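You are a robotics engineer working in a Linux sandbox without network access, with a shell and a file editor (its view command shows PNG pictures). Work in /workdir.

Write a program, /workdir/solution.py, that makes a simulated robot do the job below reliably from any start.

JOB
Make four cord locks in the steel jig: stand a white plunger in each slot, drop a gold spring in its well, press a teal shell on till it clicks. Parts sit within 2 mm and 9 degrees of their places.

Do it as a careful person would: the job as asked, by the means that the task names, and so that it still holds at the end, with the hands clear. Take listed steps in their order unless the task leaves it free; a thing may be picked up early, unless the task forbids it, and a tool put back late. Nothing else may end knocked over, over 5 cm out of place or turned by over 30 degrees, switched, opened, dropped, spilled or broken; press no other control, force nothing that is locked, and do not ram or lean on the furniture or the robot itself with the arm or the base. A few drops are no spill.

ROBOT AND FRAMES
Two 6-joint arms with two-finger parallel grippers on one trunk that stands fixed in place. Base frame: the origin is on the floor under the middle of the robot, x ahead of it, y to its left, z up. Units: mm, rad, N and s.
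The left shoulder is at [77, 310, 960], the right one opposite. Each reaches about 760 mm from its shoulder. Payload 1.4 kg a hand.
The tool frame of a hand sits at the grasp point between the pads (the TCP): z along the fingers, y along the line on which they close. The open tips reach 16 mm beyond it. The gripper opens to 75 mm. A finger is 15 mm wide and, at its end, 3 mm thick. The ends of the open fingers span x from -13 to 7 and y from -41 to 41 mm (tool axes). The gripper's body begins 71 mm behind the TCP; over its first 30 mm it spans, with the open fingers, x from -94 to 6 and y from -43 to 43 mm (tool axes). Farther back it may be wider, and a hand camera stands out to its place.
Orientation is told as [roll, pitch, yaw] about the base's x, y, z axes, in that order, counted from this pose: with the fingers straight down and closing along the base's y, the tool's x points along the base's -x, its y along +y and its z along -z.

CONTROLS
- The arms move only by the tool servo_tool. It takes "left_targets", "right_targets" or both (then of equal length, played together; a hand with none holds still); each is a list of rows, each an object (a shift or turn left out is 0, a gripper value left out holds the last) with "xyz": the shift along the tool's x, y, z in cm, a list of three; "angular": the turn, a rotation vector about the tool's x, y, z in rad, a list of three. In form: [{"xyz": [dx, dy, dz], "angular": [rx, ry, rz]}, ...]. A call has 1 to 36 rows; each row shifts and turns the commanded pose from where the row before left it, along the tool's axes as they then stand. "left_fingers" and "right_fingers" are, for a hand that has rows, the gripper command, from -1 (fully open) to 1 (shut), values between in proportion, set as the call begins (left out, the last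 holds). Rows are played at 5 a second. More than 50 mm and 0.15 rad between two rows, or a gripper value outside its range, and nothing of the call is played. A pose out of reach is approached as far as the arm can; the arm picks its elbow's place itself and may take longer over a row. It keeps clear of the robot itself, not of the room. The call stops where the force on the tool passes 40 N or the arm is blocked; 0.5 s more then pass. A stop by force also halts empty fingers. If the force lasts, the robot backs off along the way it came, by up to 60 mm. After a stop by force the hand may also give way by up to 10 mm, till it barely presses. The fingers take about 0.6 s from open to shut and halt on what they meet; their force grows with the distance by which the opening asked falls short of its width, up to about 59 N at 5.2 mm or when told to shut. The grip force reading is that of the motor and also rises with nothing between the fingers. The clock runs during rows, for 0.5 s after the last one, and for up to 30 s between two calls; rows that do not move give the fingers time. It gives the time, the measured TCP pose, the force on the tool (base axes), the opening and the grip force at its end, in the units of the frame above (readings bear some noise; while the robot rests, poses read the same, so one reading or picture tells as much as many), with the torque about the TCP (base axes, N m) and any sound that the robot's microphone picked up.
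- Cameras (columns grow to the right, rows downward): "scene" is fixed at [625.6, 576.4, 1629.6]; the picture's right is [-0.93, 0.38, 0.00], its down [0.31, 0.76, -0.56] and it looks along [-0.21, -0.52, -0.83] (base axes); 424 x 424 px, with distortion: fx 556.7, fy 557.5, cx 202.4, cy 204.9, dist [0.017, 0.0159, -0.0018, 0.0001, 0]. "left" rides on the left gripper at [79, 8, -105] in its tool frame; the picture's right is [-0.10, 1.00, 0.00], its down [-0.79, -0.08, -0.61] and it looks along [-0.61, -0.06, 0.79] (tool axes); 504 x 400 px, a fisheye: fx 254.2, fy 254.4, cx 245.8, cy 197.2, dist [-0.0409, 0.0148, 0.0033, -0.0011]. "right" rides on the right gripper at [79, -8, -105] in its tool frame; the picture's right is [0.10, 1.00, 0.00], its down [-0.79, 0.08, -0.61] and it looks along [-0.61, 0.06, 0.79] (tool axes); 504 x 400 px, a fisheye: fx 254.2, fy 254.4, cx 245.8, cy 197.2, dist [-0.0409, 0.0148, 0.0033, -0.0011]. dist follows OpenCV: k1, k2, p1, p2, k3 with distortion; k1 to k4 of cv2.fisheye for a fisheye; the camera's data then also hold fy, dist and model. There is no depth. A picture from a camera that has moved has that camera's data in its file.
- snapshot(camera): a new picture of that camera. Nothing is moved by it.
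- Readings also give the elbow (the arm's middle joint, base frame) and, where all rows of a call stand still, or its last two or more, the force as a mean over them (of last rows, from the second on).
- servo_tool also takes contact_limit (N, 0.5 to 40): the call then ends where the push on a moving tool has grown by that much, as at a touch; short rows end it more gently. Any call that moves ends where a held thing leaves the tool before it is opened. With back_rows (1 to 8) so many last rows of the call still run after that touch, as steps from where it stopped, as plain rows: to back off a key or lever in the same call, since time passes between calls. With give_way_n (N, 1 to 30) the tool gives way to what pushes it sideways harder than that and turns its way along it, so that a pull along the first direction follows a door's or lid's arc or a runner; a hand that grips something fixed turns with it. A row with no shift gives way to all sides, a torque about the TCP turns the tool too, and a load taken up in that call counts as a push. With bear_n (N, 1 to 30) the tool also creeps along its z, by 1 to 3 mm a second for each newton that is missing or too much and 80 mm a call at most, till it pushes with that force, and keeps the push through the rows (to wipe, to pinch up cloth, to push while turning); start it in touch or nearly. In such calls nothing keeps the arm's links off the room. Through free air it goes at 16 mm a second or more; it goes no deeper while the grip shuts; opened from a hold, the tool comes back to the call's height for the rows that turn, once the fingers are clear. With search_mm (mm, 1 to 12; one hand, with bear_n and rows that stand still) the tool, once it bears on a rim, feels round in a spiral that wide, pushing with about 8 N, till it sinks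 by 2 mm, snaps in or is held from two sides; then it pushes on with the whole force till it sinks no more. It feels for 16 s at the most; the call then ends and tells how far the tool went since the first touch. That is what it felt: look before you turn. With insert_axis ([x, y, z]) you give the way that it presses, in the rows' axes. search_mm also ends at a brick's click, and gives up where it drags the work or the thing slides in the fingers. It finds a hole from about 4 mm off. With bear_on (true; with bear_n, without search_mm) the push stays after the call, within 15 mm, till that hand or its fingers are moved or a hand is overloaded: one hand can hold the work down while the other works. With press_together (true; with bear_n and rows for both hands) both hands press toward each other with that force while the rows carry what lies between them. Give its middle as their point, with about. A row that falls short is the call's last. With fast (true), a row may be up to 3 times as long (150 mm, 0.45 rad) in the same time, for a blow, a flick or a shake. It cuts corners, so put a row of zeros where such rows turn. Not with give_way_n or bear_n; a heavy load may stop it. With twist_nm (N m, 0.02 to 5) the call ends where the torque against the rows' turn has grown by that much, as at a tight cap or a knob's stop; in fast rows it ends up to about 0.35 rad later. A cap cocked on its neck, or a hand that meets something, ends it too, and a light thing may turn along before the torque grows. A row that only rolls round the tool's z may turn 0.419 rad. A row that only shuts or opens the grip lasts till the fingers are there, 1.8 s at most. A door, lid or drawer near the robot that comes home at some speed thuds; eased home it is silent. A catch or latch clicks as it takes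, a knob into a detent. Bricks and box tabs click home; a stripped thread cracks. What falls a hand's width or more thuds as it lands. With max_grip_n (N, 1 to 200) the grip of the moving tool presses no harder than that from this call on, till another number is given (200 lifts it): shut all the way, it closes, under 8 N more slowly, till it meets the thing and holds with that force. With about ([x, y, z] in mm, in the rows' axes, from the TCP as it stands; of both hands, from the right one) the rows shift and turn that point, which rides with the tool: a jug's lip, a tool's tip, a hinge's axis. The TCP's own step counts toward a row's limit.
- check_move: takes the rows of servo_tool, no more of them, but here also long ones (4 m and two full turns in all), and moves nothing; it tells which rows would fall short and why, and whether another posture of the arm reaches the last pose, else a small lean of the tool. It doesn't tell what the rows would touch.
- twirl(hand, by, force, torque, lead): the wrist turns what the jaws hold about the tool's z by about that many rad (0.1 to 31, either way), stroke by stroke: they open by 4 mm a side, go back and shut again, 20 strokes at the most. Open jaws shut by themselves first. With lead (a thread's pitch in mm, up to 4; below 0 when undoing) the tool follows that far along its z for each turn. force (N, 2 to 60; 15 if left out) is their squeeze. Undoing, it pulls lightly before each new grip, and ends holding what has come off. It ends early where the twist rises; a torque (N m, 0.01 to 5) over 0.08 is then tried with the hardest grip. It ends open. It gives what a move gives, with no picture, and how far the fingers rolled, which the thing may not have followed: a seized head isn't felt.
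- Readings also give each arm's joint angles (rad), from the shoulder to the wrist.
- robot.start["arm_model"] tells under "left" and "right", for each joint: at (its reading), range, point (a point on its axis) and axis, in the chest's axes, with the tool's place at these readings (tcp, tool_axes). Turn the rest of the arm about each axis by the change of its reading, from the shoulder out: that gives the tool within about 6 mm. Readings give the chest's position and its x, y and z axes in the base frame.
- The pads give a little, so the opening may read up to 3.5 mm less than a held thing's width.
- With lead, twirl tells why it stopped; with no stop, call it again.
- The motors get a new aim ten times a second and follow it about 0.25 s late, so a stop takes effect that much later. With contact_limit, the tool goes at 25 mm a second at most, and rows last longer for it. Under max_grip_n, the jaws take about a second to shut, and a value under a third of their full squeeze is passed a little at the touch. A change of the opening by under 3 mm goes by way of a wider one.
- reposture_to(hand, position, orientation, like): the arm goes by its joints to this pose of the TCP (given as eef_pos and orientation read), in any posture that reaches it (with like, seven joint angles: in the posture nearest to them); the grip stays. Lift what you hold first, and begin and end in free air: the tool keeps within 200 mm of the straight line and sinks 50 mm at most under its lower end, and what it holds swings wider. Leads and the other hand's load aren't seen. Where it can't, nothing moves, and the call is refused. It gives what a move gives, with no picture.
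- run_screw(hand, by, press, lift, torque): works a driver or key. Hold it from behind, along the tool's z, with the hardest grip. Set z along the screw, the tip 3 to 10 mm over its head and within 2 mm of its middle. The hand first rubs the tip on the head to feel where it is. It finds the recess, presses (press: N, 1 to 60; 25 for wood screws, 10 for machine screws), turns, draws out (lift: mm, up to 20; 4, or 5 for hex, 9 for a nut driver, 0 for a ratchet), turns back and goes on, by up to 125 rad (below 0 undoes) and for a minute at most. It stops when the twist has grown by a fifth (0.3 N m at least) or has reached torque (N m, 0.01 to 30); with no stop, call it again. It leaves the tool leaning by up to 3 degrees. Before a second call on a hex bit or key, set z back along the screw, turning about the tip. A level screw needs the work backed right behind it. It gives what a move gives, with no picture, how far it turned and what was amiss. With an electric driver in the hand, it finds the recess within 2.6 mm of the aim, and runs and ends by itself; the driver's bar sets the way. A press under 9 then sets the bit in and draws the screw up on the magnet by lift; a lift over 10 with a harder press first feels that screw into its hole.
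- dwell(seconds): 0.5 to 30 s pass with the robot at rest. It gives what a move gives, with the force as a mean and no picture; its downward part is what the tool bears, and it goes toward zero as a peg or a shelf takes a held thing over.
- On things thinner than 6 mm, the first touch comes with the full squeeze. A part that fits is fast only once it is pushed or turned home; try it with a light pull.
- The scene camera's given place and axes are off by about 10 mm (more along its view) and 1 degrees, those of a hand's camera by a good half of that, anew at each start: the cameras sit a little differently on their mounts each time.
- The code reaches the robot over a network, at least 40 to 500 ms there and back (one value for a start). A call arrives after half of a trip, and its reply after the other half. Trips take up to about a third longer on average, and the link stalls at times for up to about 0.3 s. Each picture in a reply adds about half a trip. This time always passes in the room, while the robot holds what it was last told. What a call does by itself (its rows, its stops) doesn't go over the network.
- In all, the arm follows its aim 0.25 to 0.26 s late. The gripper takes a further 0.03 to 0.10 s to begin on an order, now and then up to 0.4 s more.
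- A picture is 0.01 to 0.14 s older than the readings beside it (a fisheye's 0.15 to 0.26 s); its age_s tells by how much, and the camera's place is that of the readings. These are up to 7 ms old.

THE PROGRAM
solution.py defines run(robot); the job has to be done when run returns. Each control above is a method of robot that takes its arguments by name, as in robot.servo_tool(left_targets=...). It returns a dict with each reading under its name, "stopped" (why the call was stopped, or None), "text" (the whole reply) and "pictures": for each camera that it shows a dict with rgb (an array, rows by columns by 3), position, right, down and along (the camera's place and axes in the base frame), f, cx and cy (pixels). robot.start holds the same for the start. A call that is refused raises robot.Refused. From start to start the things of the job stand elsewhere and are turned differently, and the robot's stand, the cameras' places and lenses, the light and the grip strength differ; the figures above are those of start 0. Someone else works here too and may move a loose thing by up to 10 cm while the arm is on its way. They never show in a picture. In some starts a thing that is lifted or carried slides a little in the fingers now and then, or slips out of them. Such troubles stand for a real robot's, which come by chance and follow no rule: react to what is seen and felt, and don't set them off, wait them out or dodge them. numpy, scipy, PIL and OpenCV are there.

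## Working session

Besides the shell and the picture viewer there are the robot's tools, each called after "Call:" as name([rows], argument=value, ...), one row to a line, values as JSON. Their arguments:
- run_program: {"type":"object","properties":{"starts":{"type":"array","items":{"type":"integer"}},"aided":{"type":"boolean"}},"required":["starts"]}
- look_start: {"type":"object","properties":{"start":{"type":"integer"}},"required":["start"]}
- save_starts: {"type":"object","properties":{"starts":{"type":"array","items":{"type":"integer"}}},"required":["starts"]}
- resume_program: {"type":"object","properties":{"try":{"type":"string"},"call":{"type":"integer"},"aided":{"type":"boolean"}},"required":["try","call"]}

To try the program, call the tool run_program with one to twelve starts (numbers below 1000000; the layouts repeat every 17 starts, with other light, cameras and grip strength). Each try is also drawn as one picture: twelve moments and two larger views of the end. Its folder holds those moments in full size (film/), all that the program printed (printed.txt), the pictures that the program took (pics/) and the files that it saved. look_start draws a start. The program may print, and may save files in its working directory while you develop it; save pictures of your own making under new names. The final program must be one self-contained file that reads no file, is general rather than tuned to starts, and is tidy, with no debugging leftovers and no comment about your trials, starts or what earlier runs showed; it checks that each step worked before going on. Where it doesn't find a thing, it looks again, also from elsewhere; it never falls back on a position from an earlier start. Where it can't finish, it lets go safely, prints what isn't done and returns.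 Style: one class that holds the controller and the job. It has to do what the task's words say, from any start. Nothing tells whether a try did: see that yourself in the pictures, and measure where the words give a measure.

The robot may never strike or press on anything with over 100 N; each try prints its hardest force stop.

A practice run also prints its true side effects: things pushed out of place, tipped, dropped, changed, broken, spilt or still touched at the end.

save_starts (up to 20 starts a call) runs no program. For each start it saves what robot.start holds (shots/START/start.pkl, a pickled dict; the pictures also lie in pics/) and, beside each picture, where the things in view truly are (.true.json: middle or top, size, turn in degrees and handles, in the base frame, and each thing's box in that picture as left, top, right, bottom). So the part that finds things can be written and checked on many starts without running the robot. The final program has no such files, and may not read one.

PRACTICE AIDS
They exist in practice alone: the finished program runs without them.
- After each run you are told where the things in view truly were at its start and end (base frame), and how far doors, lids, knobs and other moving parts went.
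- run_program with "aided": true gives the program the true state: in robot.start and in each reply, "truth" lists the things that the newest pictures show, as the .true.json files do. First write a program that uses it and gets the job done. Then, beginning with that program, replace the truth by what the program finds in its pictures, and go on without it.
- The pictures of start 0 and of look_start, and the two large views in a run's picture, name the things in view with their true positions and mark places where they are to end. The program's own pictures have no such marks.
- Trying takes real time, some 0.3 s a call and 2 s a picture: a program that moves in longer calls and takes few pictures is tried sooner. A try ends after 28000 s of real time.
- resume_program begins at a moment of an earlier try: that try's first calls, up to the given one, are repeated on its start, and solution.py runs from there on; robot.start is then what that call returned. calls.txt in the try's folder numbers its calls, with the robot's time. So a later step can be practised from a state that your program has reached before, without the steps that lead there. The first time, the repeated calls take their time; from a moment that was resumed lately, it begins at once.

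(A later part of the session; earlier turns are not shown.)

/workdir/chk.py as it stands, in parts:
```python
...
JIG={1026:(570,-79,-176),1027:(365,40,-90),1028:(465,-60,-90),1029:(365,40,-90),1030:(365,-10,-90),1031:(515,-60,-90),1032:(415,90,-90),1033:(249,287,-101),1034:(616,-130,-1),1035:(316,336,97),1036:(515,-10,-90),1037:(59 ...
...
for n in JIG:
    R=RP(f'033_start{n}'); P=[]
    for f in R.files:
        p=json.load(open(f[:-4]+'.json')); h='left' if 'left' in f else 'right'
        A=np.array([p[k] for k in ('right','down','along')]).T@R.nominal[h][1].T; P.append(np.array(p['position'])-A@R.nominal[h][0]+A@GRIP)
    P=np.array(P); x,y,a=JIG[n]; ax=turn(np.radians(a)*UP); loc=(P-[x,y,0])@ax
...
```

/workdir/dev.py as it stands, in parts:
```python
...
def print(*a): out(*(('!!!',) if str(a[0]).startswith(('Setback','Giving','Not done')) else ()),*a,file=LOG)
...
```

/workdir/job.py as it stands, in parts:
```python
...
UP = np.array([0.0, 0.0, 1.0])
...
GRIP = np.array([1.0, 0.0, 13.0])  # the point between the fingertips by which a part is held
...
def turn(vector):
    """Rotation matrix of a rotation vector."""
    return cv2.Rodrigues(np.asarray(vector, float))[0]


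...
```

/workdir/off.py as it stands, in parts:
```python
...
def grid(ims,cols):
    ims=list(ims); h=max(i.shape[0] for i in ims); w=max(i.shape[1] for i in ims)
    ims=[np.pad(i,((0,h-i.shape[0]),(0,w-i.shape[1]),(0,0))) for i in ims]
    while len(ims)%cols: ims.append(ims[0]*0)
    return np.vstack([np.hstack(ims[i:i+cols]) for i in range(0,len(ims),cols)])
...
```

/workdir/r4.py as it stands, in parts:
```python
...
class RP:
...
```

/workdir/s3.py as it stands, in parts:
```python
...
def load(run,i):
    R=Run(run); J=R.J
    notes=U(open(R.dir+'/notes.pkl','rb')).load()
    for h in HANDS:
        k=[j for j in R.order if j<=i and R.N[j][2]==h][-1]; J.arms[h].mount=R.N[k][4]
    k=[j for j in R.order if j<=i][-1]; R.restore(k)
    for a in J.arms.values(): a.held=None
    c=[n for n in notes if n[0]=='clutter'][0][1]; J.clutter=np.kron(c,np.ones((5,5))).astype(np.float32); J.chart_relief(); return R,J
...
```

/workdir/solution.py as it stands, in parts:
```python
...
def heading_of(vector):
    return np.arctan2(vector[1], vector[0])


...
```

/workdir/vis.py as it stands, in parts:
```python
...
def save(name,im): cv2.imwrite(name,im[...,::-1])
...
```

View /workdir/pics/springs_a.png

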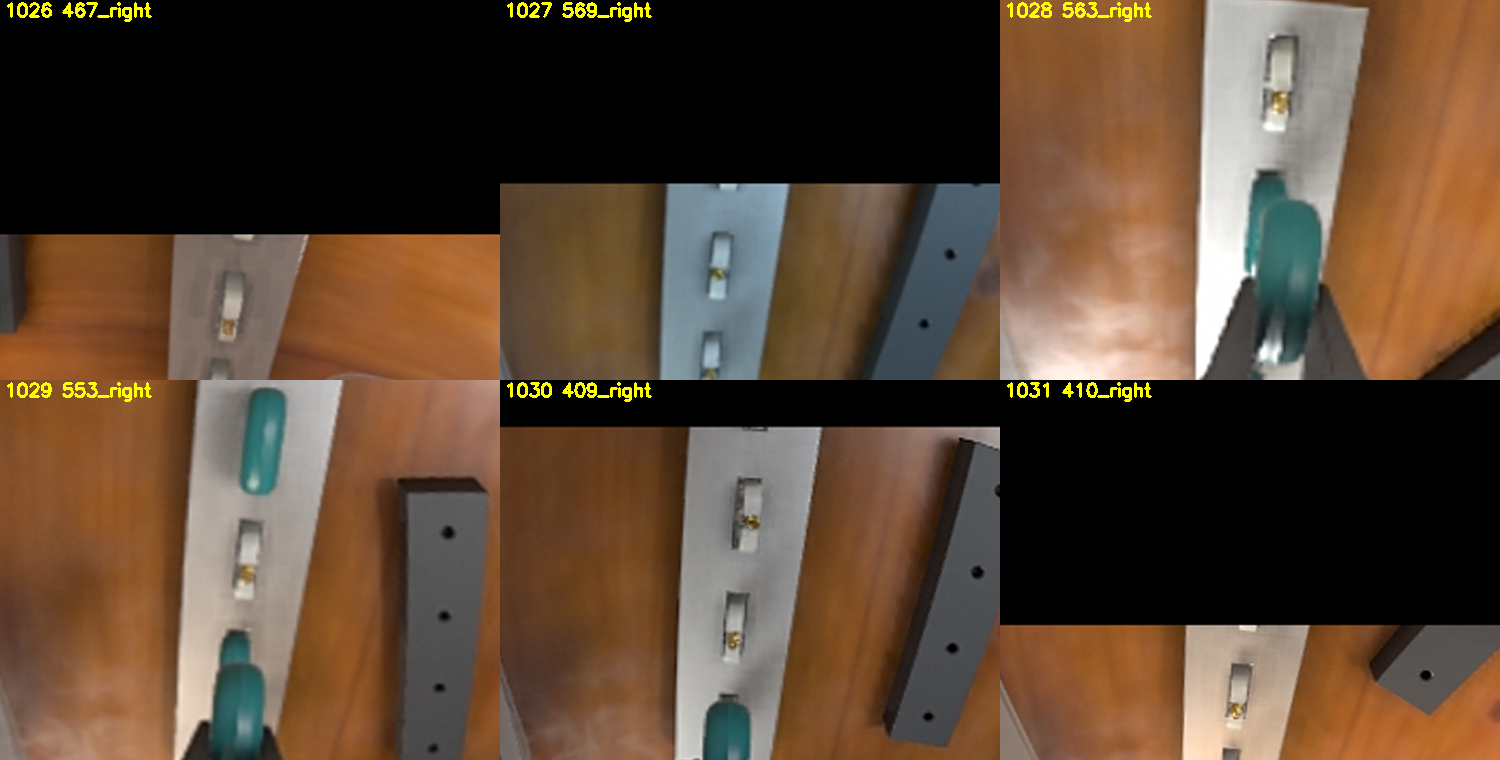

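View /workdir/pics/springs_b.png

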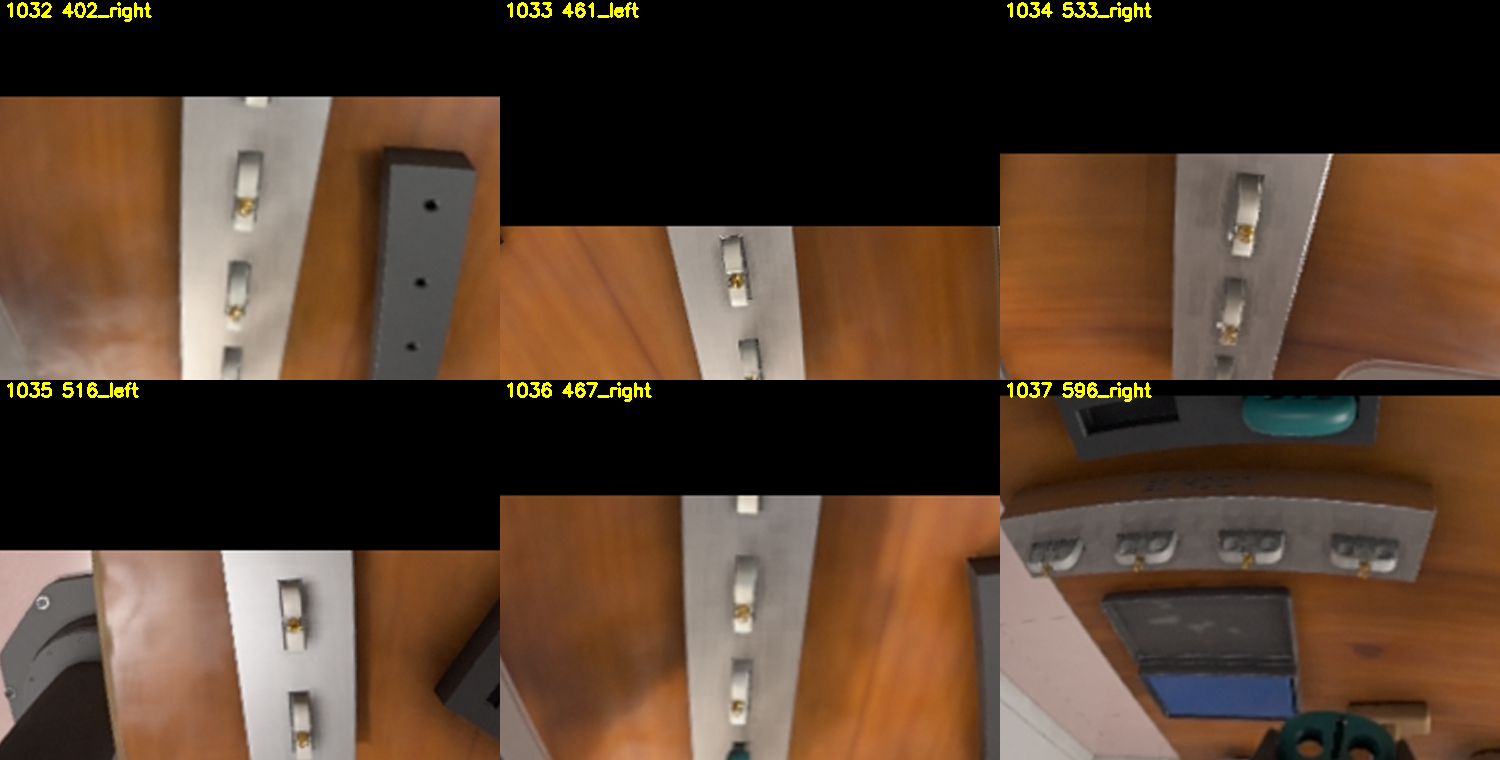

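```bash
cd /workdir; cat > chk2.py <<'E'
from r4 import *
exec(''.join(open('chk.py').readlines()[1:3]))
rows=[]
for n in JIG:
    R=RP(f'033_start{n}'); P=[]
    for f in R.files:
        p=json.load(open(f[:-4]+'.json')); h='left' if 'left' in f else 'right'
        A=np.array([p[k] for k in ('right','down','along')]).T@R.nominal[h][1].T; P.append(np.array(p['position'])-A@R.nominal[h][0]+A@GRIP)
    P=np.array(P); x,y,a=JIG[n]; loc=(P-[x,y,0])@turn(np.radians(a)*UP)
    low=(np.abs(loc[:,1])<38)&(np.abs(loc[:,0])<110)&(P[:,2]<835)
    starts=[k for k in range(1,len(P)-1) if low[k] and low[k+1] and not low[k-1] and P[k+1,2]<P[k,2]-8]
    ims=[]
    for k in starts[-4:]:
        im=cv2.imread(R.files[k])[...,::-1][45:205,190:310]; im=cv2.resize(im,None,fx=1.6,fy=1.6,interpolation=cv2.INTER_CUBIC); im=np.ascontiguousarray(255*(im/255)**0.8)
        cv2.putText(im,f"{n} {R.files[k].split('/')[-1][:5]} {loc[k,0]:.0f}",(2,12),0,0.45,(255,255,0),1); ims.append(im)
    print(n,len(starts),[(R.files[k].split('/')[-1][:5],int(loc[k,0])) for k in starts[-5:]]); rows+=ims
save('pics/springs_a.png',grid(rows[:24],8)); save('pics/springs_b.png',grid(rows[24:],8))
E
python3 chk2.py
```

```text
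1026 12 [('428_r', 66), ('469_r', -74), ('518_r', 24), ('566_r', 70), ('613_r', -25)]
1027 12 [('531_r', 21), ('571_r', -72), ('621_r', 20), ('668_r', -26), ('715_r', 66)]
1028 12 [('429_l', -58), ('470_r', -71), ('518_r', 22), ('565_r', 67), ('611_r', -23)]
1029 12 [('367_r', -24), ('409_r', -71), ('457_r', 69), ('506_r', -23), ('555_r', 22)]
1030 12 [('369_r', -19), ('411_r', -20), ('460_r', -67), ('528_r', 68), ('575_r', 25)]
1031 12 [('365_r', 69), ('412_r', -71), ('459_r', -26), ('506_r', 21), ('556_r', 69)]
1032 12 [('363_r', 72), ('404_r', -21), ('453_l', -63), ('503_r', 25), ('550_r', 71)]
1033 12 [('376_l', -23), ('417_l', 75), ('463_l', -77), ('509_l', 31), ('555_l', -30)]
1034 12 [('444_r', -67), ('535_r', 26), ('636_r', 71), ('685_r', -21), ('732_r', -68)]
1035 12 [('460_l', -69), ('518_l', -67), ('567_l', 80), ('632_l', -19), ('679_l', 34)]
1036 12 [('374_r', 62), ('418_r', -79), ('469_r', -28), ('516_r', 16), ('564_r', 64)]
1037 12 [('524_r', 29), ('598_r', -63), ('648_r', -16), ('696_r', 28), ('741_r', 72)]
```

View /workdir/pics/springs_a.png

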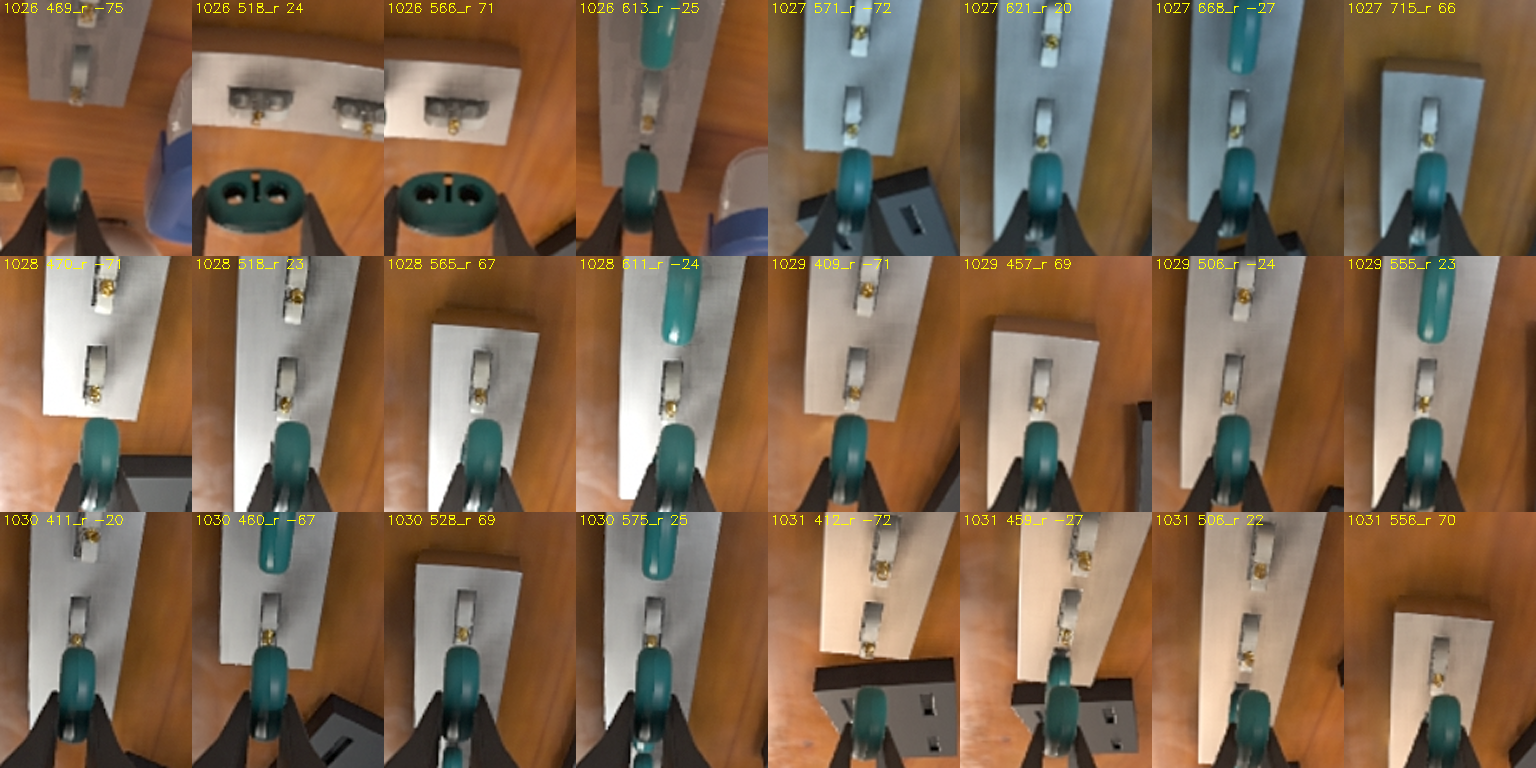

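View /workdir/pics/springs_b.png

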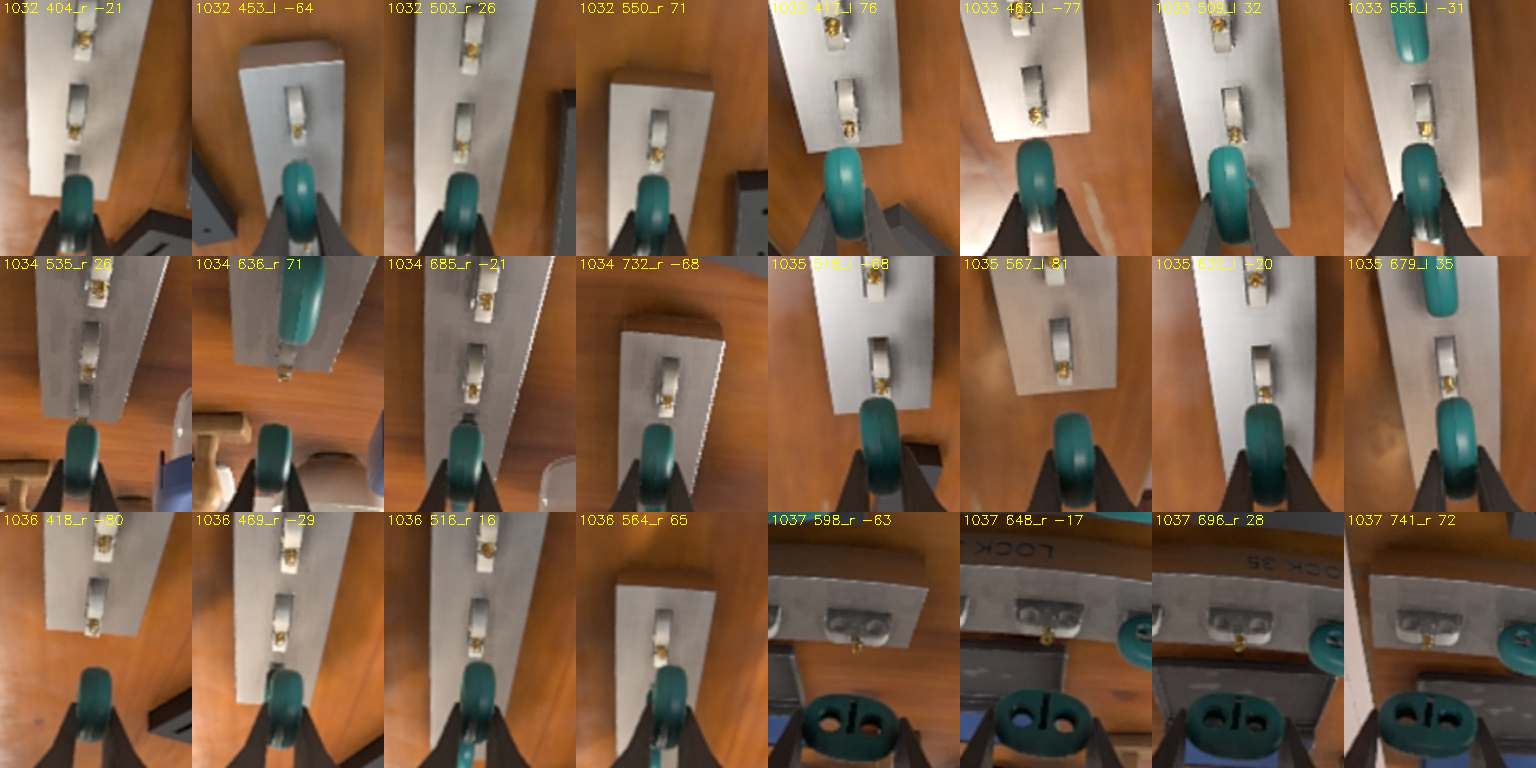

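```bash
cd /workdir; cat > chk3.py <<'E'
from r4 import *
ims=[]
for n in (1027,1028,1035):
    R=RP(f'033_start{n}'); P=[]; H=[]
    for f in R.files:
        p=json.load(open(f[:-4]+'.json')); h='left' if 'left' in f else 'right'
        A=np.array([p[k] for k in ('right','down','along')]).T@R.nominal[h][1].T; P.append(np.array(p['position'])-A@R.nominal[h][0]); H.append(heading_of(-A[:,0]))
    P=np.array(P); mid=np.abs(P[:,2]-838)<14; dH=np.abs(np.angle(np.exp(1j*np.diff(H))))
    ks=[k for k in range(10,len(P)-2) if mid[k] and mid[k+1] and abs(dH[k]-1.0)<0.3 and not (mid[k-1] and abs(dH[k-1]-1.0)<0.3)]
    print(n,[(R.files[k].split('/')[-1],P[k].round().tolist()) for k in ks])
    k=ks[0]
    for j in (k-1,k+1,k+2):
        im=cv2.imread(R.files[j])[...,::-1][0:240,110:390]; im=cv2.resize(im,None,fx=1.8,fy=1.8,interpolation=cv2.INTER_CUBIC); im=np.ascontiguousarray(255*(im/255)**0.8)
        cv2.putText(im,f"{n} {R.files[j].split('/')[-1]}",(2,16),0,0.55,(255,255,0),2); ims.append(im)
save('pics/slips.png',grid(ims,3))
E
python3 chk3.py; echo; grep -nEi 'truth|pickle|open\(|imwrite|debug|start [0-9]|earlier run' solution.py; grep -nE '^class |^def run|print\(' solution.py; wc -l solution.py; cmp solution.py runs/033_start1037/solution.py && echo unchanged
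```

```text
1027 [('365_left.png', [281.0, 114.0, 844.0]), ('383_left.png', [283.0, 163.0, 841.0]), ('437_left.png', [270.0, 309.0, 842.0]), ('491_left.png', [334.0, -83.0, 847.0])]
1028 [('243_right.png', [355.0, 30.0, 840.0])]
1035 [('364_right.png', [334.0, 83.0, 836.0]), ('421_left.png', [409.0, 86.0, 847.0])]

231:class Setback(Exception):
239:class CordLockJob:
1573:                print(f"Setback: {setback}.")
1592:            print(f"Giving up: {error}.")
1598:                print(f"Not done: slot {slot + 1} lacks its {', '.join(list(PARTS)[stage:])}.")
1600:            print("All four cord locks are made.")
1603:def run(robot):
1604 solution.py
unchanged
```

View /workdir/pics/slips.png

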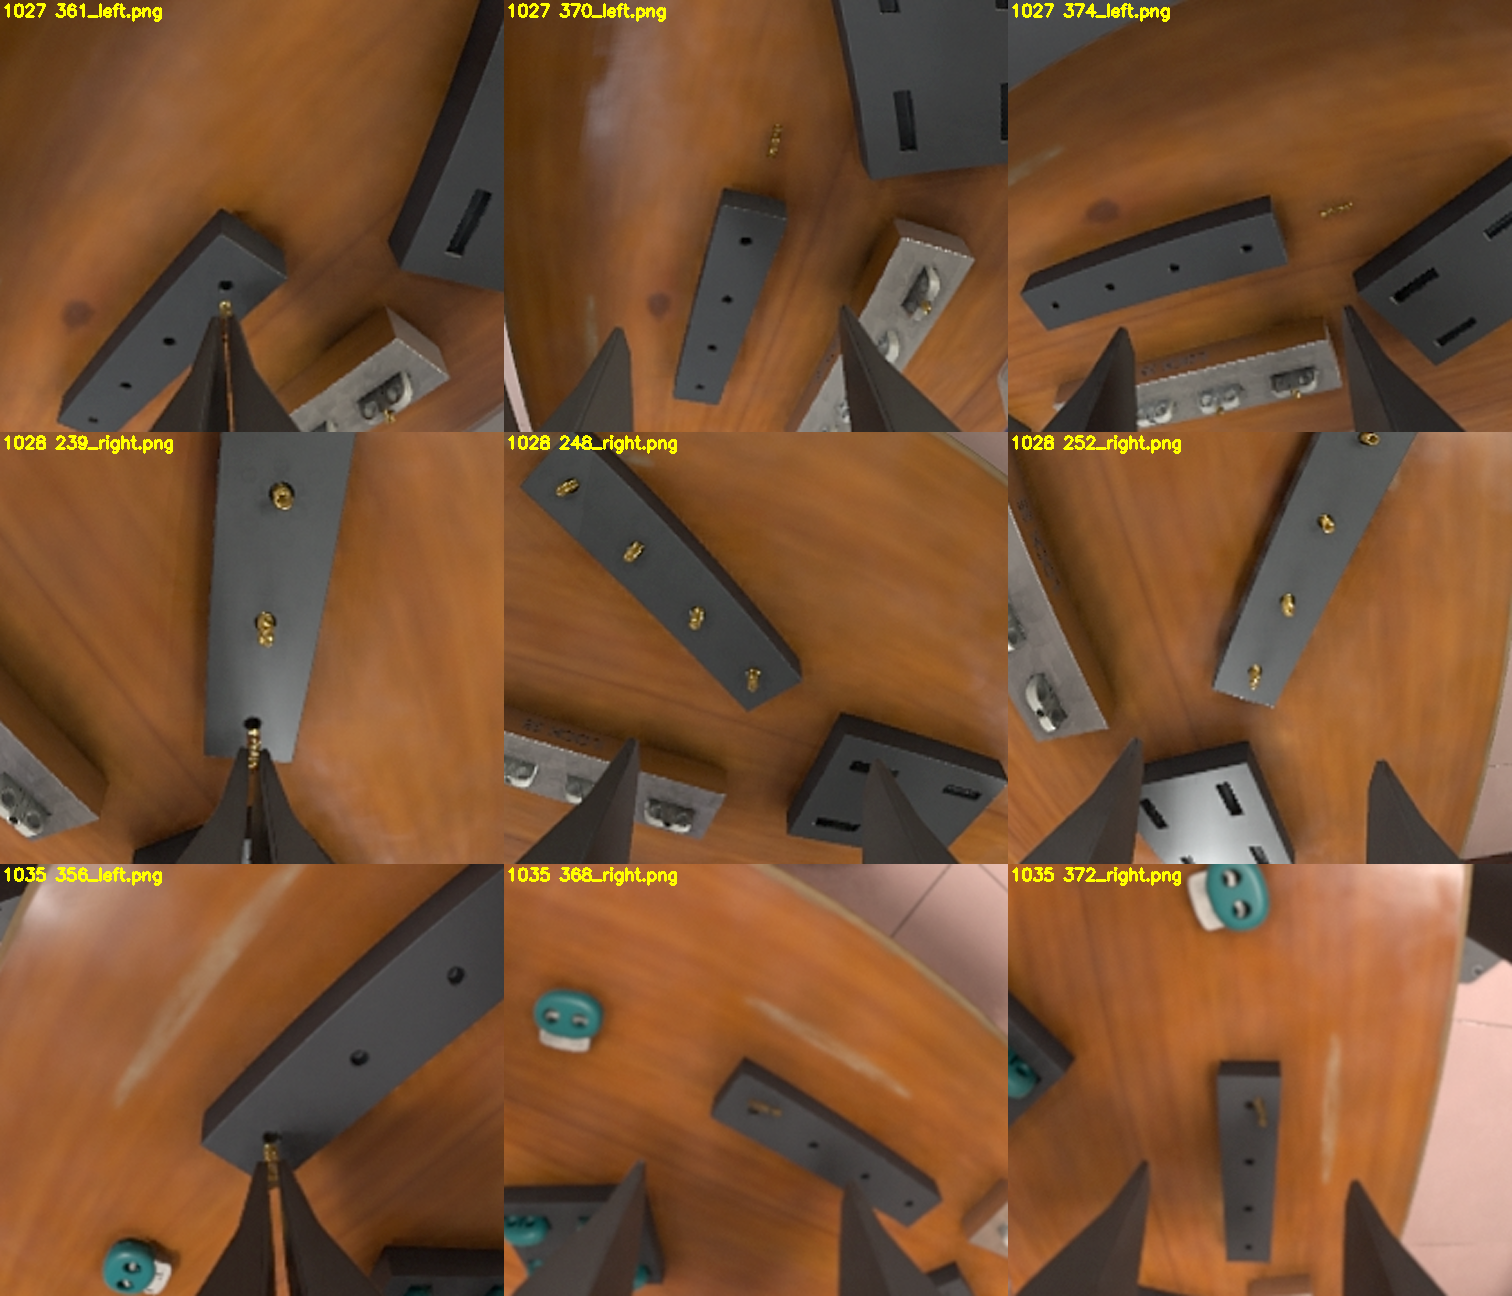

